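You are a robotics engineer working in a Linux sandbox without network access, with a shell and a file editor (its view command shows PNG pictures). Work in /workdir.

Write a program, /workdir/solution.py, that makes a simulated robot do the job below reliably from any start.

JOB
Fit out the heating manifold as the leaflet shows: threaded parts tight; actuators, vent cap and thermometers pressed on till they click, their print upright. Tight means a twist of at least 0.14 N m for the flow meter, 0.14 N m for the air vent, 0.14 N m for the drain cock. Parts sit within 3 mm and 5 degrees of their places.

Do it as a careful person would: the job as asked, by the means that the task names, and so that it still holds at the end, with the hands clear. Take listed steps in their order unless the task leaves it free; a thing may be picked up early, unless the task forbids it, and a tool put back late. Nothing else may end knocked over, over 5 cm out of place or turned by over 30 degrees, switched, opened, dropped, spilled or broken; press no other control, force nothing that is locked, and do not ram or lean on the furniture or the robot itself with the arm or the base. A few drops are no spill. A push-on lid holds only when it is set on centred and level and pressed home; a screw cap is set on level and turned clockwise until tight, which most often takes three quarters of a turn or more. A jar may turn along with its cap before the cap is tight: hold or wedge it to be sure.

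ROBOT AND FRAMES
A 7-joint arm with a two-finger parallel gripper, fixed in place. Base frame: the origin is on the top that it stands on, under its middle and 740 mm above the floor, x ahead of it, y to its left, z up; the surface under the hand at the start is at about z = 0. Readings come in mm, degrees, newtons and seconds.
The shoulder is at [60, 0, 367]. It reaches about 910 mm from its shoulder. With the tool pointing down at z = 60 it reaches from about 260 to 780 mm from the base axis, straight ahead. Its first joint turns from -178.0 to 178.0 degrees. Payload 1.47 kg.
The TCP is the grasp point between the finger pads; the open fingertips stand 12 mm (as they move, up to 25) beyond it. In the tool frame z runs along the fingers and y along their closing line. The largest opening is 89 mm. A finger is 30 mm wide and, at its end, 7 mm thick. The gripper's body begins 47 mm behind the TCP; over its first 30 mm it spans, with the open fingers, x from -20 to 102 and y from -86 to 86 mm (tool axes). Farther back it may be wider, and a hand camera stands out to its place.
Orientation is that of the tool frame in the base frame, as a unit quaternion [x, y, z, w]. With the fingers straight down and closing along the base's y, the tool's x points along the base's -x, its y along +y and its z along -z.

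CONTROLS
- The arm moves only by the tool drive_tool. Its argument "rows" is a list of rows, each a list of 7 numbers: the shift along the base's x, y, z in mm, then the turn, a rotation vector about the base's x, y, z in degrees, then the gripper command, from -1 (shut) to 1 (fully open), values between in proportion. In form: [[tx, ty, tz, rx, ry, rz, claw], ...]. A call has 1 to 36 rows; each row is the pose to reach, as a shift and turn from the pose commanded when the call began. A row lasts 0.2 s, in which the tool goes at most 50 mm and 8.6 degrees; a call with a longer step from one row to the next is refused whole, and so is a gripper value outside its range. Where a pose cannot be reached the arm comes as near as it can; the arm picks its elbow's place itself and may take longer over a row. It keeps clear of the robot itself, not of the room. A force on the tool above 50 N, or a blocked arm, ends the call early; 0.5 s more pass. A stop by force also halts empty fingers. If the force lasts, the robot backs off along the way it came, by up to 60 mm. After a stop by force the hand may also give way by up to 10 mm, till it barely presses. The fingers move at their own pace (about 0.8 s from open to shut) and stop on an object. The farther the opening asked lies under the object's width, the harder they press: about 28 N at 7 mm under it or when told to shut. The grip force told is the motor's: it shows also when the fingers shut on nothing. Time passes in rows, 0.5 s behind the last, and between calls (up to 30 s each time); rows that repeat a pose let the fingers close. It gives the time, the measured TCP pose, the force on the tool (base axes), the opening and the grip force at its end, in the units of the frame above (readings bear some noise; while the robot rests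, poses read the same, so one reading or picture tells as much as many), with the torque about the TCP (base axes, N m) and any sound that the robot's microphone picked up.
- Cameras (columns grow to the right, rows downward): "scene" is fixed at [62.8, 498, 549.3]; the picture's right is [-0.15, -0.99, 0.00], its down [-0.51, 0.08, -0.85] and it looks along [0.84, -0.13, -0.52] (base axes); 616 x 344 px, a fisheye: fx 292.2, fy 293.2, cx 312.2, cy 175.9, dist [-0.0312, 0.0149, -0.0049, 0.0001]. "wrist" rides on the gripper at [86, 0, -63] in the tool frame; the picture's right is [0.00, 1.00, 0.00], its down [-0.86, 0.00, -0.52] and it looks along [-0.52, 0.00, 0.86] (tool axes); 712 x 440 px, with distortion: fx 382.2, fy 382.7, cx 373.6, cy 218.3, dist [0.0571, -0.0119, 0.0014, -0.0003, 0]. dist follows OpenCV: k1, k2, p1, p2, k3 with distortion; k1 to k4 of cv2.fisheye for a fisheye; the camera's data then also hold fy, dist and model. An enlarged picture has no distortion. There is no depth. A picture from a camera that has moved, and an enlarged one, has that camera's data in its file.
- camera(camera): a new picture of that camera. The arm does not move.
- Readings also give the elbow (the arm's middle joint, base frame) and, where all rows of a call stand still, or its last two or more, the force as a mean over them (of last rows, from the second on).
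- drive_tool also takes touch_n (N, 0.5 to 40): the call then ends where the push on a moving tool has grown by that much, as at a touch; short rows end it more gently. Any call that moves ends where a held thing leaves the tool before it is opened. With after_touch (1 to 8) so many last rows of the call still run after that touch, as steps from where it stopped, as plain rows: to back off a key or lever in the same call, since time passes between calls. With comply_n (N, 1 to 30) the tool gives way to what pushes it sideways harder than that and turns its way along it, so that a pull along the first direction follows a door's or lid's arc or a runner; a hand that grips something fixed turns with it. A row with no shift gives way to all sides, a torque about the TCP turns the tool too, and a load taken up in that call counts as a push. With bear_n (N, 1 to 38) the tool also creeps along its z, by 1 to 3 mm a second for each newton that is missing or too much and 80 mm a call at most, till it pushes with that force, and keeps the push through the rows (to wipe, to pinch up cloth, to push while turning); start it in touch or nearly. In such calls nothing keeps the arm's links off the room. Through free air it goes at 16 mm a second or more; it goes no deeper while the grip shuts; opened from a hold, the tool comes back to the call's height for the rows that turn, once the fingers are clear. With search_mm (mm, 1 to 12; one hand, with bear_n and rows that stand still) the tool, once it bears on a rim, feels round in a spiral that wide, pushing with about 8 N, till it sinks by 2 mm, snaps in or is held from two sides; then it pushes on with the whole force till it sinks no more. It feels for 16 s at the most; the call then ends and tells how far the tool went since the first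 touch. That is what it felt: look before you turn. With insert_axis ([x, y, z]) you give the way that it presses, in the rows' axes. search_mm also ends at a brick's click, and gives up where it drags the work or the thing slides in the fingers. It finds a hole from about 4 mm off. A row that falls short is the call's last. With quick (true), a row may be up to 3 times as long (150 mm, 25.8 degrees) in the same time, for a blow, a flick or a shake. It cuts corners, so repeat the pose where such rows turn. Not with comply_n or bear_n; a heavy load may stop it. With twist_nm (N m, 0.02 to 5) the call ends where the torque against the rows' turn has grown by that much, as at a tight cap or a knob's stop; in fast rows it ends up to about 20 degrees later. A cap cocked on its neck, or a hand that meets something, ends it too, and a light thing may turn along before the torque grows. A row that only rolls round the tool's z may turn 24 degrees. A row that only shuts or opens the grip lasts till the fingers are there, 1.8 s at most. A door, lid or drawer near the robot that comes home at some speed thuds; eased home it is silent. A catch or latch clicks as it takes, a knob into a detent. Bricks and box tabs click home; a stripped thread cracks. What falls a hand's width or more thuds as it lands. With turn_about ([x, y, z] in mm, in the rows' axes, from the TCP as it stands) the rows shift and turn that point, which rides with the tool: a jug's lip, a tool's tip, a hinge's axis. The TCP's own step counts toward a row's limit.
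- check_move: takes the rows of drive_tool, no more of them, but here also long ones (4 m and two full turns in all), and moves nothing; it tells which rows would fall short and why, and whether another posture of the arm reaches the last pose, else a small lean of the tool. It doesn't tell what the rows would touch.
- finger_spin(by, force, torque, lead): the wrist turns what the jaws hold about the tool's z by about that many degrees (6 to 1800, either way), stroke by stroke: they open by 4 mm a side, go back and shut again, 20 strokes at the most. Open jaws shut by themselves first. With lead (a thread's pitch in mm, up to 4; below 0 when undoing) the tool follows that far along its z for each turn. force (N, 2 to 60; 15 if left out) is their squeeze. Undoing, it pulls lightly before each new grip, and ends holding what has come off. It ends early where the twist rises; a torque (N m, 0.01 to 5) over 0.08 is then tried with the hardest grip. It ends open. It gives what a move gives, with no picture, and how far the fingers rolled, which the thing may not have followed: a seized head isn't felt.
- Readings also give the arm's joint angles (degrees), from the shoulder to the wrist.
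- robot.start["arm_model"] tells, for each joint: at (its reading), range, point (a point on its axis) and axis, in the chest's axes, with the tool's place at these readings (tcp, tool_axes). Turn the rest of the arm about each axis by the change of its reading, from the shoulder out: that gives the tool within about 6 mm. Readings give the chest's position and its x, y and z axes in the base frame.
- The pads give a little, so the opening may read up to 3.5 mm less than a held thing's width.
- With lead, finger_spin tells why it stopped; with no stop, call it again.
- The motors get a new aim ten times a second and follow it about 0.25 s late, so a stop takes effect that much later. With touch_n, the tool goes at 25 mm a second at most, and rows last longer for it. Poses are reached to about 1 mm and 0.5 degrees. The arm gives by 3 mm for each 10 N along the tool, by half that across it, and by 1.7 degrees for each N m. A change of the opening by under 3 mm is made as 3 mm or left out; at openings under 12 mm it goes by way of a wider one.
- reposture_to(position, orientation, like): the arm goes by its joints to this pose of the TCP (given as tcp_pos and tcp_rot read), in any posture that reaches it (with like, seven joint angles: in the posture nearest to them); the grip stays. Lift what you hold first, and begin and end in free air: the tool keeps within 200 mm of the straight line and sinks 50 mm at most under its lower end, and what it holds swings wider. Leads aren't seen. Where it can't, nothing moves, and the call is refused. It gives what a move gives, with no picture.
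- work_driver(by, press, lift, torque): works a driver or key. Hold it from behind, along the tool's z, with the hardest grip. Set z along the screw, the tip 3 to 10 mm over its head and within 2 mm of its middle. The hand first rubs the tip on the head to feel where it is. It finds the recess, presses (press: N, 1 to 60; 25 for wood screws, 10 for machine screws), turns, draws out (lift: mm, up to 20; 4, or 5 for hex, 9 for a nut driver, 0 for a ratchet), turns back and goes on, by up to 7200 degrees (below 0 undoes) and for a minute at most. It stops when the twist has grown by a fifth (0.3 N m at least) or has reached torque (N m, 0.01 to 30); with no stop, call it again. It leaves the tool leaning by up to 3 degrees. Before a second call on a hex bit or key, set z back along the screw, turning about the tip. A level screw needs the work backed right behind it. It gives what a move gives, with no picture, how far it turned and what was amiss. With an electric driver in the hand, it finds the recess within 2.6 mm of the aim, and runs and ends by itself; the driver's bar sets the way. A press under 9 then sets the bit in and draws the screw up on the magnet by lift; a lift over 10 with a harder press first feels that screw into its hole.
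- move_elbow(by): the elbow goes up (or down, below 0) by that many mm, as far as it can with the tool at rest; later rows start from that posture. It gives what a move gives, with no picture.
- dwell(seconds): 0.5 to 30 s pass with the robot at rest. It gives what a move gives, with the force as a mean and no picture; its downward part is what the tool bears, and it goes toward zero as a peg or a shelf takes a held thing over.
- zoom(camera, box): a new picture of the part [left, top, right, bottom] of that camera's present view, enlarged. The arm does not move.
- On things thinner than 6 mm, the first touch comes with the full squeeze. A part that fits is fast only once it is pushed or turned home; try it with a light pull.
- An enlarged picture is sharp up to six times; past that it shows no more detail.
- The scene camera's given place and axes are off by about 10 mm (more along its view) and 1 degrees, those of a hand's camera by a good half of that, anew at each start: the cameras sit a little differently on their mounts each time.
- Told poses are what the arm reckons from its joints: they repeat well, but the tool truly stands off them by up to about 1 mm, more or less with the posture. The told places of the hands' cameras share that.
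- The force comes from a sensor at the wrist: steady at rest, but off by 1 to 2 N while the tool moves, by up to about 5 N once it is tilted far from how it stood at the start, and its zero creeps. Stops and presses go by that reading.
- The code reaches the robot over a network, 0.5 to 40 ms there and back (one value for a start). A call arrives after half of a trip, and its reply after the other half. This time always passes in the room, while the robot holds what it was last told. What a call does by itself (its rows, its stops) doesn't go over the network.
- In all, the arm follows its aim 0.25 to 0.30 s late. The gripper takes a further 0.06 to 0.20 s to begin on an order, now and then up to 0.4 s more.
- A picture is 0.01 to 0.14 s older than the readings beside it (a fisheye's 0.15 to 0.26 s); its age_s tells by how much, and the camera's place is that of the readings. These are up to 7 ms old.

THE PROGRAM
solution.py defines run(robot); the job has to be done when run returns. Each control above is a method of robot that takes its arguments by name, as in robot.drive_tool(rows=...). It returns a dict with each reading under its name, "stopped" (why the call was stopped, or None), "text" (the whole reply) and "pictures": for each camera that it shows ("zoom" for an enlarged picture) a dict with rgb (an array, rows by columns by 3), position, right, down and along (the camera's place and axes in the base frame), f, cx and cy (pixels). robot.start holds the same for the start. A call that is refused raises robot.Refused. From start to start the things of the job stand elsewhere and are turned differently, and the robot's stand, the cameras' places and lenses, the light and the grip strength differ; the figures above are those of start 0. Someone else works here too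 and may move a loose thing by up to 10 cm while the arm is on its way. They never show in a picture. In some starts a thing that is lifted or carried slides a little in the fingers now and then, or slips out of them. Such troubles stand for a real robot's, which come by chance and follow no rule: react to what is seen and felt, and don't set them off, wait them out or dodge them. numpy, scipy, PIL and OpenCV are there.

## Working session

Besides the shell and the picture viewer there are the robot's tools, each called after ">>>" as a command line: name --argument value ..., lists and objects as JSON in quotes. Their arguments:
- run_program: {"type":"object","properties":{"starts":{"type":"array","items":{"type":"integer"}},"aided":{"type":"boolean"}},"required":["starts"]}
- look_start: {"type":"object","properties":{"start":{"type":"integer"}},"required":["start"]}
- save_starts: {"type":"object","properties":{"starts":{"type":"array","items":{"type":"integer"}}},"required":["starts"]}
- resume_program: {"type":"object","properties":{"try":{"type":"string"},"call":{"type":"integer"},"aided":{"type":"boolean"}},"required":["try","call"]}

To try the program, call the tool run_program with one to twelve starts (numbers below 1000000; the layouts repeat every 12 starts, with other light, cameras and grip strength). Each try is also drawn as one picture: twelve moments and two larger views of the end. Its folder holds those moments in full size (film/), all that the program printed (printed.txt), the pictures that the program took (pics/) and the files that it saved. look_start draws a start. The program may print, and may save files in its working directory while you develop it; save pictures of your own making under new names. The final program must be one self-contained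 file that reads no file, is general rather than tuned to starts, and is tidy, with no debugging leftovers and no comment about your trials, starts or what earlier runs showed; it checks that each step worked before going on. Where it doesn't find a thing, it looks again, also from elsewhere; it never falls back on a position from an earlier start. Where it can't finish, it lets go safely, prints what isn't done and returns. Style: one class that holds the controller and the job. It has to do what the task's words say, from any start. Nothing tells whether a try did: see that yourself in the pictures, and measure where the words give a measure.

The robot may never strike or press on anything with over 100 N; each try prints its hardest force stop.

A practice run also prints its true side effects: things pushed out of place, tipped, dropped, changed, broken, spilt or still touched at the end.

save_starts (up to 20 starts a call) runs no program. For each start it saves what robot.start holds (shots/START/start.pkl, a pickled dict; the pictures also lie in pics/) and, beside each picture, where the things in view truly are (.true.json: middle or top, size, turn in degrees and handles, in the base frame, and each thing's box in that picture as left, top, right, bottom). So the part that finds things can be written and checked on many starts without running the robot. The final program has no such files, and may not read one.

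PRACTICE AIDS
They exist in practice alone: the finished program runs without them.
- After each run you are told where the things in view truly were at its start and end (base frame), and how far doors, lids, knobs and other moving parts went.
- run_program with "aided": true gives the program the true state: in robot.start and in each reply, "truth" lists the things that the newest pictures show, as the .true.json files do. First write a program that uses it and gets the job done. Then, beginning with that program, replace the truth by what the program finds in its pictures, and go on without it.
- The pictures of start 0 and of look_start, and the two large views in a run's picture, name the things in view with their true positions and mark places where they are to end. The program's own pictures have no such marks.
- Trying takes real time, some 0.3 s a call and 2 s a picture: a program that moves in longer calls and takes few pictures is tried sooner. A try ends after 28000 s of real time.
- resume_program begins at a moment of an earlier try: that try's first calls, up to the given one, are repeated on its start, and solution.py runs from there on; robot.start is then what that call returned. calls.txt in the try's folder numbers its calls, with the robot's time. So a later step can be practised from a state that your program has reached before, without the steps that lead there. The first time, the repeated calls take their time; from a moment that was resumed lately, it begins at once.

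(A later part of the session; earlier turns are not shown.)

```bash
cd /workdir; cat dev/c_job.py
```

```text
# ---------------------------------------------------------------- the job

# The leaflet's order: each part with its port.
STEPS = ([('flow meter', port) for port in (1, 2, 3)] + [('lock ring', port) for port in (1, 2, 3)]
         + [('drain cock', 5), ('air vent', 0), ('vent cap', 0)]
         + [('valve insert', port) for port in (6, 7, 8)] + [('actuator', port) for port in (6, 7, 8)]
         + [('blue thermometer', 9), ('red thermometer', 4)])

# Heights of the part's foot above its port: where it is clear of what stands there, where it begins to go in
# (under a light push it sinks at least that far below this rim) and where it is home.  The fingertips, opened
# by straddle, press on the part at the height top.
FITS = {
    'flow meter': Record(clear=0, rim=0, sinks=0, home=-9, top=61, straddle=0, finish='screw'),
    'drain cock': Record(clear=0, rim=0, sinks=0, home=-9, top=55, straddle=0, finish='screw'),
    'air vent': Record(clear=0, rim=0, sinks=0, home=-9, top=63, straddle=0, finish='screw'),
    'lock ring': Record(clear=52, rim=20, sinks=-8, home=8, top=14, straddle=19, finish='press'),
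    'valve insert': Record(clear=0, rim=0, sinks=0, home=-15, top=25, straddle=8, finish='press'),
    'vent cap': Record(clear=54, rim=54, sinks=3, home=46, top=14, straddle=0, finish='click'),
    'actuator': Record(clear=14, rim=0, sinks=4, home=-10, top=53, straddle=0, finish='click'),
    'blue thermometer': Record(clear=0, rim=0, sinks=4, home=-16, top=29, straddle=0, finish='dial'),
    'red thermometer': Record(clear=0, rim=0, sinks=4, home=-16, top=29, straddle=0, finish='dial'),
}
THREAD_LEAD = 1.5
TIGHT = 0.14


class Trouble(Exception):
    """A step did not work out."""


class Hopeless(Trouble):
    """Trying a step again would not help."""


class ManifoldFitter:
    """The arm's controller and the job."""

    def __init__(self, robot):
        self.robot = robot
        self.state = robot.start
        self.opening = FULL_OPENING
        self.held = None
        self.random = np.random.default_rng(0)
        self.room = ROBOT_STAND
        self.keep_out = [box([0, 0, 140], [2000, 2000, 150])]
        self.holders, self.loose, self.fitted = [], [], []
        self.misses, self.blanks, self.barred = [], [], []
        self.steps = [Record(kind=kind, port=port, part=None, sure=False, problem='not begun') for kind, port in STEPS]
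        self.clicks, self.lost = 0, dict.fromkeys(KINDS, 0)
        self.manifold = self.table_colour = None
        picture = self.lens = robot.start['pictures']['wrist']
        self.camera_rot = self.rot.T @ camera_axes(picture)
        self.mount = np.r_[(picture['position'] - self.pos) @ self.rot, turn_between(np.eye(3), self.camera_rot), 0]

    # ------------------------------------------------------------ readings

    def call(self, control, **arguments):
        reply = getattr(self.robot, control)(**arguments)
        if 'tcp_pos' in reply:
            self.state = reply
        self.clicks += any(word in str(reply.get('heard')) for word in ('snap', 'click'))
        return reply

    @property
    def pos(self):
        return np.array(self.state['tcp_pos'], float)

    @property
    def rot(self):
        return Rotation.from_quat(self.state['tcp_rot']).as_matrix()

    @property
    def joints(self):
        return np.array(self.state['joint angles'], float)

    @property
    def force(self):
        return np.array(self.state['wrist_force'], float)

    @property
    def claw(self):
        return float(np.clip(2 * self.opening / FULL_OPENING - 1, -1, 1))

    # ------------------------------------------------------------ moving

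    def obstacles(self, but=None):
        parts = [part for part in self.loose + self.fitted if part is not but]
        return np.array(self.room + self.keep_out + [solid for part in parts for solid in part_solids(part)])

    def surroundings(self, but=None):
        return np.vstack([self.obstacles(but), TABLE_TOP])

    def hand(self):
        spheres = hand_spheres(round(self.state['opening']))
        return spheres if self.held is None else np.vstack([spheres, held_spheres(self.held)])

    def set_fingers(self, opening):
        self.opening = opening
        return self.nudge()

    def nudge(self, shift=0 * Z, swing=0 * Z, step=40, arc=8, settle=0, **options):
        """Shifts and turns the tool evenly, then stands still for settle rows."""
        count = int(np.clip(np.ceil(max(np.linalg.norm(shift) / step, np.linalg.norm(swing) / arc)), 1, 36 - settle))
        rows = [[*(np.r_[shift, swing] * min(k / count, 1)).tolist(), self.claw] for k in range(1, count + settle + 1)]
        return self.call('drive_tool', rows=rows, **options)

    def drive(self, pos, rot=None, pivot=None, **options):
        """Moves the tool so that it, or a pivot that rides with it, goes in a straight line."""
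        rot = self.rot if rot is None else rot
        if pivot is not None:
            options['turn_about'] = (pivot - self.pos).tolist()
            pos = pos + (rot @ self.rot.T - np.eye(3)) @ (pivot - self.pos)
        return self.nudge(pos - self.pos, turn_between(self.rot, rot), **options)

    def orbit(self, pivot, degrees, sink=0, **options):
        """Turns the tool anticlockwise about an upright axis."""
        return self.nudge(-Z * sink, Z * degrees, turn_about=(pivot - self.pos).tolist(), **options)

    def push(self, force, floor):
        """Presses down in small steps, yielding sideways, up to a force, a height or a click; gives the height."""
        rest, given, clicks = self.force, np.zeros(3), self.clicks
        for _ in range(60):
            load = self.force - rest
            if load[2] > force - 1.5 or self.pos[2] < floor or self.clicks > clicks:
                break
            shift = np.r_[0.1 * load[:2], -np.clip(0.3 * (min(force, 24) - load[2]), 0.7, 2)]
            given += shift
            if self.nudge(shift)['stopped']:
                return self.pos[2]
        height = self.pos[2]
        self.nudge(-given * [1, 1, 0] + 0.36 * Z * (self.force - rest)[2])
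        return height

    def can_drive(self, poses):
        """Whether the arm would follow tool poses from where it stands; if not, its posture is avoided from now on."""
        rows = [[*(pos - self.pos).tolist(), *turn_between(self.rot, rot).tolist(), self.claw] for pos, rot in poses]
        short = 'would fall short' in self.call('check_move', rows=rows)
        self.barred += [self.joints] * short
        return not short

    def arm_gaps(self, q, solids, hand):
        """How much room the arm has in each posture; next to one that has failed, it has none."""
        return np.min([arm_clearance(solids, q, hand)] + [3 * np.abs(q - barred).max(1) - 20
                                                          for barred in self.barred], 0)

    def leg_test(self, goal, margin):
        """A test for straight joint moves on the way to goal; the margin shrinks next to an end with less room."""
        start, solids, hand = self.joints, self.surroundings(), self.hand()

        def gaps(q):
            tool = carry_spheres(hand, *link_frames(q)[3])
            return np.c_[clearance(solids, tool, hand[:, 3]), self.arm_gaps(q, solids, hand)]

        ends = np.maximum(gaps(np.array([start, goal])) - 2, [[4, -np.inf], [4, 4]])

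        def free_at(q):
            eased = [gap + 0.6 * np.abs(q - end).max(1, keepdims=True) for gap, end in zip(ends, (start, goal))]
            return (gaps(q) > np.minimum(margin, np.minimum(*eased))).all()

        return lambda a, b: all(free_at(np.linspace(a, b, 2 + int(np.abs(b - a).max() / step))) for step in (7, 1))

    def safest_track(self, start, end, depth):
        """Points of a way across the bench that keeps off its edges and off all that a falling part could get into.

        It stays within depth behind the manifold's middle, if it can.
        """
        grid = np.mgrid[-375:401:25, -600:601:25, 0:1].reshape(3, -1).T
        cells = np.vstack([start, end, carried(self.manifold, grid)[0]]) * [1, 1, 0]
        x, y, _ = np.vstack([np.zeros((2, 3)), grid]).T
        room = clearance(self.obstacles(), cells[:, None] + 70 * Z, np.zeros(1), 150)
        room = np.min([room, x + 340, 570 - np.abs(y)], 0)
        beyond_reach = np.maximum(0, np.abs(np.linalg.norm(cells - SHOULDER * [1, 1, 0], axis=1) - 490) - 220)
        hazard = 1 + 12 * np.exp(-(room.clip(0) / 45) ** 2) + 0.1 * beyond_reach + 30 * (x > depth) * (np.abs(y) < 260)
        apart = cdist(cells, cells) + 0.01
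        links = np.where(apart < 57, apart * (hazard + hazard[:, None]), 0)
        before = dijkstra(links, indices=1, return_predecessors=True)[1]
        track = [0]
        while before[track[-1]] >= 0:
            track.append(before[track[-1]])
        return cells[track + [1]]

    def low_route(self, goal, margin, depth):
        """Postures that carry the held part to goal close above open table, where a slip does least harm, or None.

        It takes the safest track within depth or, with no depth, the straight one.
        """
        start, hand, free = self.joints, self.hand(), self.leg_test(goal, margin)
        load = held_spheres(self.held)[:, :3].mean(0)
        track = np.array([pos + rot @ load for rot, pos in zip(*link_frames(np.array([start, goal]))[3])])
        track = self.safest_track(*track, depth) if depth else track
        gone = np.r_[0, np.linalg.norm(np.diff(track, axis=0), axis=1).cumsum()]
        stations = []
        for share in np.linspace(0, 1, 2 + int(max(gone[-1] / 75, np.abs(goal - start).max() / 35)))[1:-1]:
            q = start + (goal - start) * share
            rot = link_frames(q)[3][0]
            pos = [np.interp(share * gone[-1], gone, values) for values in track.T] - rot @ load
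            choices = [follow(q, pos + Z * (height - lowest(hand, rot, pos)), rot)
                       for height in (22, 36, 54, 80, 115, 155)]
            stations.append([q for q in choices if q is not None and min(abs(q[1]), abs(q[5])) > 4 and free(q, q)])
        stations.append([goal])

        def onward(q, ahead):
            for skipped, choices in enumerate(ahead[:3]):
                for k, choice in enumerate(choices):
                    if choice is not None and np.abs(choice - q).max() < 75 and free(q, choice):
                        rest = onward(choice, ahead[skipped + 1:])
                        if rest or choice is goal:
                            return [choice] + (rest or [])
                        choices[k] = None
            return None

        return onward(start, stations)

    def route(self, goal, margin):
        """Postures to pass on the way to goal, with straight joint moves between them, or None."""
        start, free = self.joints, self.leg_test(goal, margin)

        def lifted(q, by, back=0):
            rot, pos = link_frames(q)[3]
            higher = follow(q, pos + Z * by - rot[:, 2] * back, rot)
            return q if higher is None else higher

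        ways = [[]]
        for by in (60, 130, 220):
            a, b = lifted(start, by), lifted(goal, by)
            ways += [[lifted((start + goal) / 2, by)], [a], [b], [a, b]]
        for way in ways:
            if all(free(a, b) for a, b in zip([start] + way, way + [goal])):
                return way + [goal]
        trees = [[[end]] + [[end, q] for q in (lifted(end, 60), lifted(end, 0, 50), lifted(end, 40, 90))
                            if free(end, q)]
                 for end in (start, goal)]
        for attempt in range(500):
            near, far = trees[attempt % 2], trees[1 - attempt % 2]
            aim = start + (goal - start) * self.random.random() + self.random.normal(0, 12 + attempt / 12, 7)
            branch = min(near, key=lambda way: np.linalg.norm(way[-1] - aim))
            aim = np.clip(aim, JOINT_LOW, JOINT_HIGH)
            aim = branch[-1] + (aim - branch[-1]) * min(1, 45 / np.abs(aim - branch[-1]).max())
            if not free(branch[-1], aim):
                continue
            near.append(branch + [aim])
            other = min(far, key=lambda way: np.linalg.norm(way[-1] - aim))
            if free(aim, other[-1]):
                way = near[-1] + other[::-1]
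                way = way[::-1] if attempt % 2 else way
                short, at = [], 0
                while at < len(way) - 1:
                    at = next(k for k in range(len(way) - 1, at, -1) if k == at + 1 or free(way[at], way[k]))
                    short.append(way[at])
                return short
        return None

    def swing_to(self, goal, halvings=5):
        """Moves by the joints in legs so short that the arm takes the straight way; tells whether it got there."""
        start = self.joints
        path = link_frames(np.linspace(start, goal, 9))[3][1]
        if (np.linalg.norm(path - np.linspace(path[0], path[-1], 9), axis=1).max() < 90
                and path[:, 2].min() > path[[0, -1], 2].min() - 25):
            rot, pos = link_frames(goal)[3]
            try:
                reply = self.call('reposture_to', position=pos.tolist(), like=goal.tolist(),
                                  orientation=Rotation.from_matrix(rot).as_quat().tolist())
                if reply['stopped']:
                    raise Trouble('a move was stopped: ' + reply['stopped'])
                self.expect_hold()
                return True
            except self.robot.Refused:
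                if np.abs(goal - start).max() < 15 or not halvings:
                    self.barred.append(goal)
                    return False
        return bool(halvings) and self.swing_to((start + goal) / 2, halvings - 1) and self.swing_to(goal, halvings - 1)

    def stand_clear(self, opening=None):
        """Backs off gently if the hand has too little room for a swift move, or for going to another opening."""
        solids, hand, pos, rot = self.surroundings(), self.hand(), self.pos, self.rot
        widths = [] if opening is None else np.linspace(self.state['opening'], opening, 4)
        wanted = np.vstack([hand] + [hand_spheres(round(width)) for width in widths])

        def merit(way):
            return (sweep_gap(solids, wanted, rot, pos + way, 0 * Z) - 0.02 * np.linalg.norm(way)
                    + 4 * sweep_gap(solids, hand, rot, pos + 0.15 * way, 0.85 * way, 6))

        if sweep_gap(solids, wanted, rot, pos, 0 * Z) < 7:
            asides = [0 * Z] + [20 * heading(way) for way in range(0, 360, 45)]
            ways = [Z * up - rot[:, 2] * back + aside for up, back in product((0, 25, 55), repeat=2)
                    for aside in asides]
            self.nudge(max(ways, key=merit), step=5, touch_n=8)

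    def ready_fingers(self, opening):
        self.stand_clear(opening)
        self.set_fingers(opening)

    def travel(self, goal):
        """Goes to a posture without touching anything; tells whether it got there."""
        planners = [(self.low_route, margin, depth) for depth in (400, 110, None) for margin in (15, 11) if self.held]
        planners += [(self.route, margin) for margin in (22, 18, 14, 9, 9, 9)]
        for _ in range(3):
            self.stand_clear()
            way = next(filter(None, (planner(goal, *terms) for planner, *terms in planners)), None)
            if way is None:
                break
            if all(self.swing_to(q) for q in way):
                return True
        self.barred.append(goal)
        return False

    def best_postures(self, pos, rot, solids, hand, margin=10, loaded_at=None):
        """Clear postures for a tool pose with their costs, the handiest first; a load should not have far to go."""
        q = postures(pos, rot)
        if not len(q):
            return []
        cost = awkwardness(q) + np.abs(0.12 * (q - self.joints) if loaded_at is None else 0.3 * (q - loaded_at)).sum(1)
        order = np.argsort(cost)[:60:2]
        gap = self.arm_gaps(q[order], solids, hand)
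        cost = cost[order] + 1.5 * np.maximum(0, 30 - gap)
        return [(cost[k], q[order[k]]) for k in np.argsort(cost) if gap[k] > margin]

    def reach(self, pos, rot, ways, solids, hand, loaded_at):
        """Cost and postures for a tool pose and its shifts by each of ways, or None."""
        solids = np.vstack([solids, TABLE_TOP])
        ranked = self.best_postures(pos, rot, solids, hand, 6, loaded_at)
        for cost, q in ranked[:3] + ranked[3::4]:
            others = [follow(q, pos + way, rot) for way in ways]
            if all(other is not None for other in others):
                if self.arm_gaps(np.array([q] + others), solids, hand).min() > 6:
                    return cost, [q] + others
        return None

    # ------------------------------------------------------------ looking

    def snap(self, zoom_on=None, span=0):
        """A view from the wrist camera; with zoom_on, an enlarged one of span mm round that point."""
        if zoom_on is None:
            picture = self.call('camera', camera='wrist')['pictures']['wrist']
        else:
            plain = self.lens
            local = (zoom_on - self.pos - self.rot @ self.mount[:3]) @ self.rot @ turn(self.mount[3:6])
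            size = np.array(plain['rgb'].shape[1::-1])
            half = np.minimum(size / size[1] * max(plain['f'] * span / 2 / local[2], 38), size / 2 - 1)
            centre = np.clip(local[:2] / local[2] * plain['f'] + (plain['cx'], plain['cy']), half, size - half - 1)
            frame = np.r_[centre - half, centre + half].astype(int).tolist()
            picture = self.call('zoom', camera='wrist', box=frame)['pictures']['zoom']
        tool_rot = camera_axes(picture) @ self.camera_rot.T
        view = aim(make_view(picture, self.pos, tool_rot, self.state['opening']), self.mount)
        return view if self.table_colour is None else develop(view, self.table_colour, self.holders)

    def in_sight(self, target, eye):
        ray = target + unit(eye - target) * np.arange(24, np.linalg.norm(eye - target), 8)[:, None]
        return clearance(self.obstacles_fixed(), ray[None], np.array([7.0]))[0] > 0

    def look_at(self, target, distance, slants=(0, 18, 35), bearings=range(0, 360, 30)):
        """Takes the camera to where it sees a point, from that far and that much off the vertical."""
        solids, hand = self.obstacles(), self.hand()
        sight = turn(self.mount[3:6]) @ unit([0, -0.12, 1])
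        upright = np.degrees(np.arctan2(-sight[0], sight[2]))
        options = []
        for rank, slant in enumerate(slants):
            for yaw in bearings:
                rot = tool_down(yaw, upright - slant)
                pos = target - rot @ (self.mount[:3] + sight * distance)
                if (self.in_sight(target, pos + rot @ self.mount[:3])
                        and sweep_gap(np.vstack([solids, TABLE_TOP]), hand, rot, pos, 0 * Z, 25) > 18):
                    options += [(cost + 25 * rank, q) for cost, q in self.best_postures(pos, rot, solids, hand, 15)[:1]]
        for _, q in sorted(options, key=lambda option: option[0])[:4]:
            if self.travel(q):
                return self.snap()
        return None

    def open_ground(self, view, level=0):
        """Mask of the pixels in which a view shows the bench's top with nothing fixed above a level before it."""
        top = carried(self.manifold, np.array([[x, y, 0] for x in (-375, 410) for y in (-600, 600)]))[0]
        hulls = [hull for hull in map(corners, self.obstacles_fixed()) if hull[:, 2].max() > level]
        return view.clear & cover(view, [top]) & ~cover(view, hulls)

    def obstacles_fixed(self):
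        return self.room + [solid for part in self.fitted for solid in part_solids(part)]

    def note_parts(self, view):
        """Brings the list of loose parts up to date with a view; gives the mask of the ground that it shows."""
        ground = self.open_ground(view)
        fits = view.fits * ground
        for part in list(self.loose):
            now = sighting(view, fits, part.kind, part.foot, part.axis)
            if now.shown > 0.6 and now.match < -0.2:
                self.loose = [other for other in self.loose if other is not part]
        for part in find_parts(view, fits, [kind for kind in KINDS if self.to_fit(kind)]):
            part.trust = part.shown ** 2 * (part.outline + part.match) / np.linalg.norm(view.place - part.foot) ** 0.5
            same = [other for other in self.loose if overlap(part, other)]
            if all(part.trust > 0.8 * other.trust for other in same):
                self.loose = [other for other in self.loose if not overlap(part, other)] + [part]
        return ground

    def to_fit(self, kind):
        """How many parts of a kind are still to be fitted."""
        return sum(step[0] == kind for step in STEPS) - sum(part.kind == kind for part in self.fitted)

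    def misses_at(self, part):
        """How often a grasp has failed where a part seems to be."""
        return sum(kind == part.kind and np.linalg.norm(place - middle(part)) < 12 for kind, place in self.misses)

    def known(self, kind):
        return [part for part in self.loose if part.kind == kind and self.misses_at(part) < 3]

    def missing(self):
        return [kind for kind in KINDS if len(self.known(kind)) + self.lost[kind] < self.to_fit(kind)]

    def unexplained(self, view):
        """What a view shows on the table and on the low things on it, but for the loose parts that are known."""
        parts = [corners(solid) for part in self.loose for solid in part_solids(part)]
        brackets = cover(view, map(corners, bracket_solids(self.manifold))) & (view.fits[STEEL] > 0)
        return masked(view, self.open_ground(view, 17) & ~cover(view, parts) & ~brackets)

    def examine(self, kind, point):
        """Looks at a spot from three sides and notes the part there, however it lies; tells whether there is one."""
        views = [self.look_at(point, 190, (25, 15, 35, 5), side + np.array([0, 30, -30]))
                 or self.look_at(point, 290, (25, 40, 10, 55), side + np.array([0, 25, -25, 50, -50]))
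                 for side in (0, 120, 240)]
        views = [self.unexplained(view) for view in views if view is not None]
        part = find_stray(views, kind, point) if views else None
        if part is None or part.worth < 0.42:
            self.blanks.append(point)
            return False
        rest = min(KINDS[kind].rests, key=lambda tilt: abs(tilt - part.tilt))
        part.examined, part.trust = True, 1
        part.stray = abs(rest - part.tilt) > 6 or underside(kind, part.foot, part.axis) > 2.5
        if not part.stray:
            (part.foot,), (part.axis,) = resting(kind, rest, np.array([[*middle(part)[:2], bearing(part.axis)]]))
            part.tilt, part.trust = rest, 0.1
        self.loose.append(part)
        return True

    def look_for_strays(self, kind, views):
        """Examines the spots at which the views show something most like a missing part."""
        leads, tried = [], []
        for view in map(self.unexplained, views):
            for point in unproject(view, marks(view, view.fits, kind)[:6], 20):
                part = find_stray([view], kind, point)
                before = sum(np.linalg.norm(point - blank) < 15 for blank in self.blanks)
                leads += [(part.worth - before, point)] * int(part.worth > 0.2 and before < 2)
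        for _, point in sorted(leads, key=lambda lead: -lead[0]):
            if kind in self.missing() and len(tried) < 5 and all(np.linalg.norm(point - other) > 30 for other in tried):
                tried.append(point)
                self.examine(kind, point)

    def search(self, kinds, near=None, views=()):
        """Looks over the bench, then again from closer and other sides, until no part of these kinds is missing."""
        def lacking():
            return [kind for kind in self.missing() if kind in kinds]

        def left_out_by(view):
            shown = cv2.erode(self.note_parts(view).astype(np.float32), np.ones((5, 5)))
            shown[:25] = shown[-25:] = shown[:, :25] = shown[:, -25:] = 0
            return unseen[(sample(shown, project(view, unseen)[None])[0] < 0.5)
                          | (np.linalg.norm(unseen - view.place, axis=1) > 1.4 * distance)] if len(unseen) else unseen

        cells = carried(self.manifold, np.mgrid[-350:390:20, -580:581:20, 12:13].reshape(3, -1).T)[0]
        cells = cells[clearance(self.room, cells[:, None], np.array([6.0])) > 0]
        centre = self.manifold * [1, 1, 0] if near is None else near
        for distance, slants in ((440, (0, 18, 35, -18)), (300, (22, -15, 40, 0))):
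            unseen, views = cells, list(views)
            for view in views:
                unseen = left_out_by(view)
            for _ in range(16):
                if not lacking() or len(unseen) < 3:
                    break
                crowd = np.exp(-(np.linalg.norm(unseen[:, None] - unseen, axis=2) / (0.3 * distance)) ** 2).sum(1)
                target = unseen[(crowd * np.exp(-np.linalg.norm(unseen - centre, axis=1) / 250)).argmax()]
                view = self.look_at(target, distance, slants)
                unseen = unseen[np.linalg.norm(unseen - target, axis=1) > 50]
                if view is not None:
                    unseen = left_out_by(view)
                    views.append(view)
            if lacking():
                views += filter(None, [self.look_at(place, 250, (0, 10)) for place in self.hiding_places()])
            for kind in lacking():
                self.look_for_strays(kind, views)
            views = ()
        for kind in lacking():
            self.lost[kind] = self.to_fit(kind) - len(self.known(kind))

    def hiding_places(self):
        """The holders, and the two halves of the channel between the bars."""
        channel = carried(self.manifold, np.array([[0, 85, 15], [0, -85, 15]]))[0]
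        return [holder[:3] for holder in self.holders] + list(channel)

    def survey(self):
        """Finds the manifold, calibrates the camera on its ports, and finds what else is on the bench."""
        self.drive(self.pos * [1, 1, 0] + Z * 400)
        views, place = [], None
        for radius, pitch in ((370, 28), (430, 10)):
            for direction in (45, 15, -15, -45, -75, 75, -110, -140):
                if place is not None:
                    break
                pos = SHOULDER * [1, 1, 0] + heading(direction) * radius + Z * 400
                ranked = self.best_postures(pos, tool_down(direction - 90, pitch), self.obstacles(), self.hand())
                if any(self.travel(q) for _, q in ranked[:3]):
                    views.append(self.snap())
                    self.table_colour = np.median(np.vstack([brownish(view.rgb) for view in views]), 0)
                    place = find_manifold(develop(views[-1], self.table_colour))
        if place is None:
            raise Trouble('the manifold was not found')
        self.room = self.room + bench_solids(place)
        centre = place * [1, 1, 0] + Z * 70
        for side in (90, -90, 0, 180):
            views.append(self.look_at(centre, 400, (25, 15, 35), place[2] + side + np.array([0, 25, -25])))
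        views = [view for view in views if view is not None]
        self.table_colour = np.median(np.vstack([brownish(view.rgb) for view in views]), 0)
        views = [develop(view, self.table_colour) for view in views]
        self.mount, self.manifold, _ = calibrate(views, self.mount, place)
        leaflet = find_leaflet(views, self.manifold)
        if leaflet is None:
            raise Trouble('the leaflet was not found')
        self.room = ROBOT_STAND + bench_solids(self.manifold) + manifold_solids(self.manifold) + leaflet_solids(leaflet)
        self.keep_out = [box([0, 0, 30], [2000, 2000, 35])]
        for side in range(0, 360, 60):
            bearings = place[2] + side + np.array([0, 20, -20])
            views.append(self.look_at(self.port(2 if side % 120 else 1), 220, (24, 12), bearings))
        views = [view for view in views if view is not None]
        self.mount, self.manifold, agreeing = calibrate(views, self.mount, self.manifold)
        if agreeing < 20:
            raise Trouble('the camera could not be calibrated on the manifold')
        self.room = ROBOT_STAND + bench_solids(self.manifold) + manifold_solids(self.manifold) + leaflet_solids(leaflet)
        bare = [masked(view, self.open_ground(view)) for view in views]
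        self.holders = [holder_solid(holder, self.manifold) for holder in find_holders(bare, self.manifold)]
        self.room += self.holders
        self.search(KINDS, views=views)
        self.keep_out = []

    def port(self, number):
        return carried(self.manifold, PORTS[number][0][None])[0, 0]
```

```bash
cd /workdir; cat dev/a_geo.py dev/b_grip.py
```

```text
"""Fits out the heating manifold with one arm and its wrist camera.

Lengths are in mm and angles in degrees.  A part's pose is the middle of its foot and the direction
of its axis.  The manifold's frame has x from the blue bar to the red one and y along the bars,
towards the ball valves.
"""
from functools import lru_cache
from itertools import chain, product
from types import SimpleNamespace as Record

import cv2
import numpy as np
from scipy.optimize import least_squares
from scipy.sparse.csgraph import dijkstra
from scipy.spatial.distance import cdist
from scipy.spatial.transform import Rotation

X, Y, Z = np.eye(3)


# ---------------------------------------------------------------- rotations

def unit(v):
    v = np.asarray(v, float)
    return v / np.maximum(np.linalg.norm(v, axis=-1, keepdims=True), 1e-12)


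def turn(vector):
    """Rotation matrix of a rotation vector in degrees."""
    return Rotation.from_rotvec(vector, degrees=True).as_matrix()


def turn_between(a, b):
    """Rotation vector in degrees that takes orientation a to orientation b."""
    return Rotation.from_matrix(b @ a.T).as_rotvec(degrees=True)


def angle(a, b):
    return np.degrees(np.arccos(np.clip(unit(a) @ unit(b), -1, 1)))


def heading(degrees):
    return np.array([np.cos(np.radians(degrees)), np.sin(np.radians(degrees)), 0])


def bearing(v):
    return np.degrees(np.arctan2(v[1], v[0]))


def frame_along(z):
    """Some right-handed frame whose third axis is z."""
    x = unit(np.cross(Y if abs(z[1]) < 0.9 else X, z))
    return np.c_[x, np.cross(z, x), z]


def tool_down(yaw, pitch=0):
    """Fingers down with the camera on the side of bearing yaw; a positive pitch lifts the camera."""
    return turn(Z * yaw) @ np.diag([1.0, -1, -1]) @ turn(Y * pitch)


def about_y(a):
    c, s, o, z = np.cos(a), np.sin(a), np.ones_like(a), np.zeros_like(a)
    return np.stack([c, z, s, z, o, z, -s, z, c], -1).reshape(*np.shape(a), 3, 3)


def about_z(a):
    c, s, o, z = np.cos(a), np.sin(a), np.ones_like(a), np.zeros_like(a)
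    return np.stack([c, -s, z, s, c, z, z, z, o], -1).reshape(*np.shape(a), 3, 3)


# ---------------------------------------------------------------- the arm

SHOULDER = np.array([60.0, 0, 367])
UPPER_ARM = np.array([52.5, 0, 293])
FOREARM = np.array([-77.5, 0, 342.5])
WRIST_TO_TCP = np.array([-76, 0, 246.8])
FLANGE = np.diag([-1.0, -1, 1])
JOINT_LOW = np.array([-170, -108, -170, 32, -171, -85, -170])
JOINT_HIGH = np.array([170, 108, 170, 178, 171, 118, 170])
FULL_OPENING = 88.9

UPPER_SPHERES = np.array([[0, 0, 90, 62], [0, 0, 150, 56], [15, 0, 210, 56], [52, 35, 293, 54], [52, -35, 293, 54]])
FOREARM_SPHERES = np.array([[-55, 0, 45, 60], [-77, 0, 110, 48], [-77, 0, 170, 46],
                            [-77, 0, 225, 48], [-77, 0, 280, 54]])
WRIST_SPHERES = np.array([[0, 28, 0, 44], [0, -28, 0, 44], [-38, 0, 0, 44], [-76, 0, 5, 43],
                          [-76, 0, 45, 42], [-76, 0, 80, 41]])


def link_frames(q):
    """Orientation and origin of upper arm, forearm, wrist and tool; q may be a stack of postures."""
    q = np.radians(q).T
    upper = about_z(q[0]) @ about_y(q[1]) @ about_z(q[2])
    fore = upper @ about_y(q[3])
    wrist = fore @ about_z(q[4]) @ about_y(q[5])
    elbow_at = SHOULDER + upper @ UPPER_ARM
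    wrist_at = elbow_at + fore @ FOREARM
    return [(upper, SHOULDER + 0 * elbow_at), (fore, elbow_at), (wrist, wrist_at),
            (wrist @ about_z(q[6]) @ FLANGE, wrist_at + wrist @ WRIST_TO_TCP)]


def postures(pos, rot, step=2.5):
    """All postures that reach a tool pose, in closed form, for a sweep of the last joint."""
    q7 = np.radians(np.arange(JOINT_LOW[6], JOINT_HIGH[6], step))
    wrist = rot @ FLANGE @ about_z(-q7)
    reach = pos - wrist @ WRIST_TO_TCP - SHOULDER
    a, b = np.linalg.norm(UPPER_ARM), np.linalg.norm(FOREARM)
    found = []
    with np.errstate(invalid='ignore'):
        bend = np.arccos(((reach ** 2).sum(1) - a * a - b * b) / (2 * a * b))
        q4 = bend + np.arctan2(UPPER_ARM[0], UPPER_ARM[2]) - np.arctan2(FOREARM[0], FOREARM[2])
        in_fore = about_y(-q4) @ UPPER_ARM + FOREARM
        in_wrist = np.einsum('nij,ni->nj', wrist, reach)
        spread = np.arccos(in_fore[:, 2] / np.hypot(in_wrist[:, 0], in_wrist[:, 2]))
        for side in (1, -1):
            q6 = (np.arctan2(-in_wrist[:, 0], in_wrist[:, 2]) + side * spread + np.pi) % (2 * np.pi) - np.pi
            rolled = wrist @ about_y(-q6)
            local = np.einsum('nij,ni->nj', rolled, reach) / in_fore[:, :1]
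            q5 = np.arctan2(-local[:, 1], local[:, 0])
            upper = rolled @ about_z(-q5) @ about_y(-q4)
            for s in (1, -1):
                found.append(np.c_[np.arctan2(s * upper[:, 1, 2], s * upper[:, 0, 2]), s * np.arccos(upper[:, 2, 2]),
                                   np.arctan2(s * upper[:, 2, 1], -s * upper[:, 2, 0]), q4, q5, q6, q7])
        q = np.degrees(np.vstack(found))
        return q[((q > JOINT_LOW) & (q < JOINT_HIGH)).all(1)]


def follow(q, pos, rot):
    """The posture that the arm drifts into when it drives from q to a nearby tool pose, or None."""
    q = np.array(q, float)
    for _ in range(40):
        (upper, _), (fore, elbow), (wrist, wrist_at), (tool, tcp) = link_frames(q)
        error = np.r_[(pos - tcp) / 300, np.radians(turn_between(tool, rot))]
        if np.abs(error).max() < 1e-3:
            return q if ((q > JOINT_LOW - 3) & (q < JOINT_HIGH + 3)).all() else None
        axes = np.array([Z, heading(q[0] + 90), upper[:, 2], upper[:, 1], fore[:, 2], wrist[:, 1], tool[:, 2]])
        points = np.array([SHOULDER, SHOULDER, SHOULDER, elbow, wrist_at, wrist_at, tcp])
        jacobian = np.r_[np.cross(axes, tcp - points).T / 300, axes.T]
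        change = np.degrees(jacobian.T @ np.linalg.solve(jacobian @ jacobian.T + 1e-4 * np.eye(6), error))
        q += change * min(1, 8 / np.abs(change).max())
    return None


def awkwardness(q):
    """How far postures are from an elbow-up one with room in every joint."""
    elbow = link_frames(q)[1][1]
    limits = np.maximum(0, 22 - np.minimum(q - JOINT_LOW, JOINT_HIGH - q)).sum(-1)
    return (0.25 * (660 - elbow[..., 2]) + 0.35 * np.abs(q[..., 2]) + 0.2 * np.abs(q[..., 4])
            + 0.1 * np.abs(q[..., 6]) + 1.5 * limits + 1.5 * np.maximum(0, 20 - np.abs(q[..., 5])))


def fingertip(opening):
    """How far the fingertips stand beyond the TCP."""
    return np.sqrt(55 ** 2 - (opening / 2 - 9) ** 2) - 29.9


@lru_cache(maxsize=None)
def hand_spheres(opening):
    """Fingers, linkage, body and camera as spheres (x, y, z, radius) in the tool frame."""
    finger = [(x, 3.5, 3.5, 3.5) for x in (-11.5, -5.75, 0, 5.75, 11.5)]
    finger += [(x, out, 0.4, 0.5) for x in (-14.6, 14.6) for out in (0.4, 6.6)]
    finger += [(x, out, back, 0.5) for x in (-14.6, 14.6) for out in (0.4, 13.6) for back in (7.4, 18, 29, 40)]
    finger += [(x, 13.6, 7.4, 0.5) for x in (-7, 0, 7)]
    finger += [(x, 7, back, 7) for back in (14, 21, 28, 35, 42) for x in (-8, 0, 8)]
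    finger += [(x, out, back, 14) for out, back in ((8, 54), (22, 66), (38, 77), (34, 93)) for x in (-3, 3)]
    spheres = [(x, side * (opening / 2 + out), fingertip(opening) - back, r)
               for x, out, back, r in finger for side in (1, -1)]
    spheres += [(0, y, -66, 20) for y in (-32, -16, 0, 16, 32)] + [(0, y, -92, 30) for y in (-24, 0, 24)]
    spheres += [(0, 14, -125, 40), (0, -14, -125, 40), (-42, 0, -92, 26), (-42, 0, -115, 26)]
    spheres += [(90, 0, -78, 28), (68, 0, -102, 14), (48, 0, -118, 14)]
    return np.array(spheres)


# ---------------------------------------------------------------- solids and clearance

def box(middle, half, rot=np.eye(3)):
    return np.r_[middle, np.ravel(rot), half, 0]


def cylinder(foot, axis, low, high, radius):
    return np.r_[foot + axis * (low + high) / 2, frame_along(axis).ravel(), radius, radius, (high - low) / 2, 1]


# The column is taken as wide as the berth that the arm's controller gives it.
ROBOT_STAND = [box([4, 42, 86], [142, 177, 19]), cylinder(np.zeros(3), Z, 0, 70, 115),
               cylinder(SHOULDER * [1, 1, 0], Z, 100, 138, 84), cylinder(SHOULDER * [1, 1, 0], Z, 100, 310, 68),
               cylinder(np.array([-100.0, 172, 0]), Z, 100, 760, 42), box([-88, 178, 820], [65, 65, 65])]


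def clearance(solids, points, radii, cap=40):
    """Least gap, up to cap, between the solids and each set of spheres in points[set, sphere]."""
    solids = np.asarray(solids)
    flat = points.reshape(-1, 3)
    reach = np.broadcast_to(radii, points.shape[:-1]).ravel()
    gaps = np.full(len(flat), float(cap))
    low, high = flat.min(0) - radii.max() - cap, flat.max(0) + radii.max() + cap
    extent = np.einsum('nij,nj->ni', np.abs(solids[:, 3:12].reshape(-1, 3, 3)), solids[:, 12:15])
    for solid in solids[((solids[:, :3] + extent > low) & (solids[:, :3] - extent < high)).all(1)]:
        local = np.abs((flat - solid[:3]) @ solid[3:12].reshape(3, 3))
        if solid[15]:
            local[:, 0], local[:, 1] = np.hypot(local[:, 0], local[:, 1]), -1e3
        a, b, c = (local - solid[12:15]).T
        outside = np.sqrt(np.maximum(a, 0) ** 2 + np.maximum(b, 0) ** 2 + np.maximum(c, 0) ** 2)
        np.minimum(gaps, outside + np.minimum(np.maximum(np.maximum(a, b), c), 0) - reach, out=gaps)
    return gaps.reshape(points.shape[:-1]).min(-1)


def carry_spheres(spheres, rot, pos):
    """Middles of spheres that ride with a stack of frames."""
    return spheres[:, :3] @ np.swapaxes(rot, -1, -2) + pos[..., None, :]


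def arm_clearance(solids, q, hand):
    """Least gap of the links to the solids, and of wrist and hand to the arm itself, for each posture."""
    frames, hand = link_frames(q), hand[hand[:, 3] > 10]
    upper, fore, wrist, tool = (carry_spheres(s, *f) for s, f in
                                zip((UPPER_SPHERES, FOREARM_SPHERES, WRIST_SPHERES, hand), frames))
    radii = np.r_[UPPER_SPHERES[1:, 3], FOREARM_SPHERES[:, 3], WRIST_SPHERES[:, 3]]
    gap = clearance(solids, np.concatenate([upper[:, 1:], fore, wrist], 1), radii)
    joint = SHOULDER + about_z(np.radians(q[:, 0]))[:, None, :, 1] * np.array([[-25.0], [25]])
    near = np.concatenate([joint, upper[:, :3], fore[:, :3]], 1)
    near_radii = np.r_[50, 50, UPPER_SPHERES[:3, 3] - 8, FOREARM_SPHERES[:3, 3] - 4]
    far, far_radii = np.concatenate([wrist, tool], 1), np.r_[WRIST_SPHERES[:, 3], hand[:, 3]]
    apart = np.linalg.norm(near[:, :, None] - far[:, None], axis=-1) - near_radii[:, None] - far_radii
    folded = 4 * (159 - q[:, 3]) + 2.5 * np.maximum(0, 70 - np.abs(q[:, 4]))
    return np.minimum(np.minimum(gap, folded), apart.min((1, 2)))


# ---------------------------------------------------------------- grasps

# width: what the fingers close on, between the heights of band; pad: height of the middle of the grip;
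# floor: the fingers stay above it.
GRIPS = {
    'flow meter': Record(width=21, band=(17, 28), pad=24, floor=18.5),
    'drain cock': Record(width=28.5, band=(43, 54), pad=48, floor=20),
    'air vent': Record(width=34.5, band=(21, 55), pad=46, floor=20),
    'actuator': Record(width=40, band=(9, 48), pad=38, floor=12),
    'valve insert': Record(width=22, band=(15, 24), pad=23, floor=8),
    'lock ring': Record(width=30.3, band=(0, 14), pad=11, floor=3),
    'vent cap': Record(width=15, band=(0, 12), pad=11.5, floor=3),
    'red thermometer': Record(width=39, band=(17, 28), pad=25, floor=17),
    'blue thermometer': Record(width=39, band=(17, 28), pad=25, floor=17),
}
SIDE_GRIPS = {'flow meter': Record(width=15, band=(29, 60), pad=41, floor=31)}
LEANS = (0, 15, 30, 45, 55, 65, 75)
ALL_LEANS = LEANS + (90, 105, 120, 135)
UPRIGHT_FIRST = [(0, 0)] + [(lean, flip) for lean in (15, 30, 45) for flip in (0, 1)]
# A slanted hand follows a part that snaps in with less of a blow than an upright one.
SLANTED_FIRST = sorted(UPRIGHT_FIRST, key=lambda item: -item[0])
TABLE_TOP = box([0, 0, -100], [2000, 2000, 100])
HOVER = 70
SWEEPS = (120, 90, 60, 45, 30, 15)


def hold_of(kind, lean, flip):
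    """Tool orientation and position in the part's frame, for a hand that leans off the axis towards x."""
    grip, tilt = SIDE_GRIPS.get(kind, GRIPS[kind]) if lean > 20 else GRIPS[kind], turn(Y * lean)
    tip = Z * (grip.pad if lean < 90 else np.mean(grip.band)) - 8 * tilt[:, 2]
    if lean < 90:
        tip[2] = max(tip[2], grip.floor + 15 * tilt[0, 2])
    return Record(kind=kind, width=grip.width, band=grip.band, lean=lean, flip=flip,
                  rot=tilt @ tool_down(180 * flip), pos=tip + tilt[:, 2] * fingertip(grip.width))


def touch_of(height, opening, lean, flip):
    """Tool orientation and position in the part's frame for fingertips that rest on it at a height."""
    tilt = turn(Y * lean)
    return Record(lean=lean, rot=tilt @ tool_down(180 * flip), pos=Z * height
                  + tilt @ [-15 * bool(lean), 0, fingertip(opening)])


def contact(hold):
    """The length along which the pads touch a held part."""
    heights = np.arange(*hold.band, 0.5)
    x, _, z = ((heights[:, None] * Z - hold.pos) @ hold.rot).T
    back = fingertip(hold.width) - z
    return 0.5 * ((back > 0.5) & (back < 25) & (np.abs(x) < 14.5)).sum()


def part_frames(axis):
    """Frames of a part with that axis, each with its roll off the one whose x points up."""
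    up = Z - axis * axis[2]
    if np.linalg.norm(up) < 0.3:
        return [(frame_along(axis) @ turn(Z * roll), 0) for roll in range(0, 360, 15)]
    return [(np.c_[unit(up), np.cross(axis, unit(up)), axis] @ turn(Z * roll), roll) for roll in (0, 15, -15, 30, -30)]


def lowest(spheres, rot, pos):
    return (carry_spheres(spheres, rot, pos)[:, 2] - spheres[:, 3]).min()


def off_table(opening, rot, pos):
    """Whether the hand's links and body stay clear of the table."""
    spheres = hand_spheres(opening)
    return lowest(spheres[spheres[:, 3] > 10], rot, pos) > 2


def grasps(part, leans):
    """Ways to close the fingers round a part that keep the hand off the table."""
    lying, ground = abs(part.axis[2]) < 0.95, underside(part.kind, part.foot, part.axis)
    for lean in leans:
        for flip in (0, 1) if lean or lying else (0,):
            for frame, roll in part_frames(part.axis):
                hold = hold_of(part.kind, lean, flip)
                rot, fingers = frame @ hold.rot, np.vstack([hand_spheres(hold.width), hand_spheres(hold.width + 14)])
                rise = max(0, ground + 1.5 - lowest(fingers[fingers[:, 3] < 10], rot, part.foot + frame @ hold.pos))
                hold.pos += X * rise / frame[2, 0] if lying else Z * rise / frame[2, 2]
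                pos = part.foot + frame @ hold.pos
                if rot[2, 2] < -0.25 and contact(hold) > 4 and off_table(hold.width + 14, rot, pos):
                    cost = 0.15 * lean + 0.6 * abs(roll) + 1.5 * rise + 5 * max(0, 9 - contact(hold))
                    yield Record(hold=hold, rot=rot, pos=pos, back=-rot[:, 2] * HOVER, cost=cost)


def pinch(part, setting):
    """A plain pinch from above, whichever way the part lies, for a setting (yaw, pitch, shift, depth), or None."""
    frame, rot = part_frames(part.axis)[0][0], tool_down(*setting[:2])
    tip = middle(part) + rot @ [setting[2], 0, setting[3]]
    floor = underside(part.kind, part.foot, part.axis) + 1.5 + 15 * abs(rot[2, 0])
    tip += rot[:, 2] * max(0, floor - tip[2]) / rot[2, 2]
    points = (surface(part) - tip) @ rot
    points = points[(np.abs(points[:, 0]) < 16) & (points[:, 2] < 0.7)]
    if len(points) < 2 or abs(setting[1]) > 50:
        return None
    low, high = points[:, 1].min(), points[:, 1].max()
    sides = [points[np.abs(points[:, 1] - y) < 0.3][:, ::2] for y in (low, high)]
    bite = min(-side[:, 1].min() for side in sides)
    skew = np.linalg.norm(sides[0][:, None] - sides[1], axis=2).min() / (high - low + 1e-6)
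    square = skew < 0.25 and max(abs(side[:, 0].mean()) for side in sides) < 12
    # The closing fingers turn a long part that lies askew between them.
    straightens = (length(part.kind) > 25 and abs(part.axis[2]) < 0.35 and abs(part.axis @ rot[:, 1]) < 0.68
                   and ((np.abs(points[:, 0]) < 3) & (points[:, 2] < -8)).any() and np.ptp(points[:, 0]) > 24)
    if bite < 2 or high - low > 76 or not (square or straightens):
        return None
    width = round(high - low)
    pos = tip + rot @ [0, (low + high) / 2, -fingertip(width)]
    hold = Record(kind=part.kind, width=width, lean=None, flip=None, rot=frame.T @ rot, pos=(pos - part.foot) @ frame)
    cost = (30 * skew if square else 45) + 2 * max(0, 6 - bite) + 10 * (width < 6)
    cost += 0.6 * abs(setting[2]) + 0.05 * abs(setting[1])
    return Record(hold=hold, rot=rot, pos=pos, back=-rot[:, 2] * HOVER, cost=cost, setting=setting)


def pinches(part, solids, near=None):
    """The pinches that leave the hand most room: anywhere, or close to a given setting."""
    def merit(setting):
        grasp = pinch(part, setting)
        if grasp is None or not off_table(grasp.hold.width + 6, grasp.rot, grasp.pos):
            return -1000
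        hand = hand_spheres(grasp.hold.width + 6)
        return 8 * sweep_gap(solids, hand, grasp.rot, grasp.pos, grasp.back / 2, 5) - grasp.cost

    starts = [near]
    if near is None:
        starts = [max((np.array([yaw + by, pitch, shift, depth]) for by in (-15, 0, 15) for shift in (-8, 0, 8)
                       for depth in (-11, -3, 6, 14)), key=merit) for yaw in range(0, 360, 45)
                  for pitch in (0, 20, -20)]
    for start in sorted(starts, key=merit)[-12:]:
        setting, best = climb(lambda rows: np.array([merit(row) for row in rows]), start, (8, 6, 4, 3), 4, 25)
        if best > -1000:
            yield pinch(part, setting)


def held_spheres(hold):
    """Spheres in the tool frame that take in a held part."""
    spheres = []
    for band in part_solids(Record(kind=hold.kind, foot=np.zeros(3), axis=Z)):
        radius, half = band[12], band[14]
        size = max(min(radius, half), 3)
        rim = circle(radius - size, 0, np.arange(0, 360, 45))[0] if radius > size + 1 else np.zeros((1, 3))
        for height in np.linspace(size - half, half - size, int(half / size + 0.5)) if half > size else [0]:
            spheres += [(*((band[:3] + Z * height + point - hold.pos) @ hold.rot), size) for point in rim]
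    return np.array(spheres)


def sweep_gap(solids, spheres, rot, pos, way, cap=12):
    """Least gap of spheres that ride with the tool while it shifts from pos by way."""
    stops = pos + np.linspace(0, 1, 2 + int(np.linalg.norm(way) / 14))[:, None] * way
    return clearance(solids, carry_spheres(spheres, rot, stops), spheres[:, 3], cap).min()


def beside(solids, foot):
    """The solids without those that a part with its foot there stands on or in."""
    return solids[np.linalg.norm(solids[:, :2] - foot[:2], axis=1) > 4]
```

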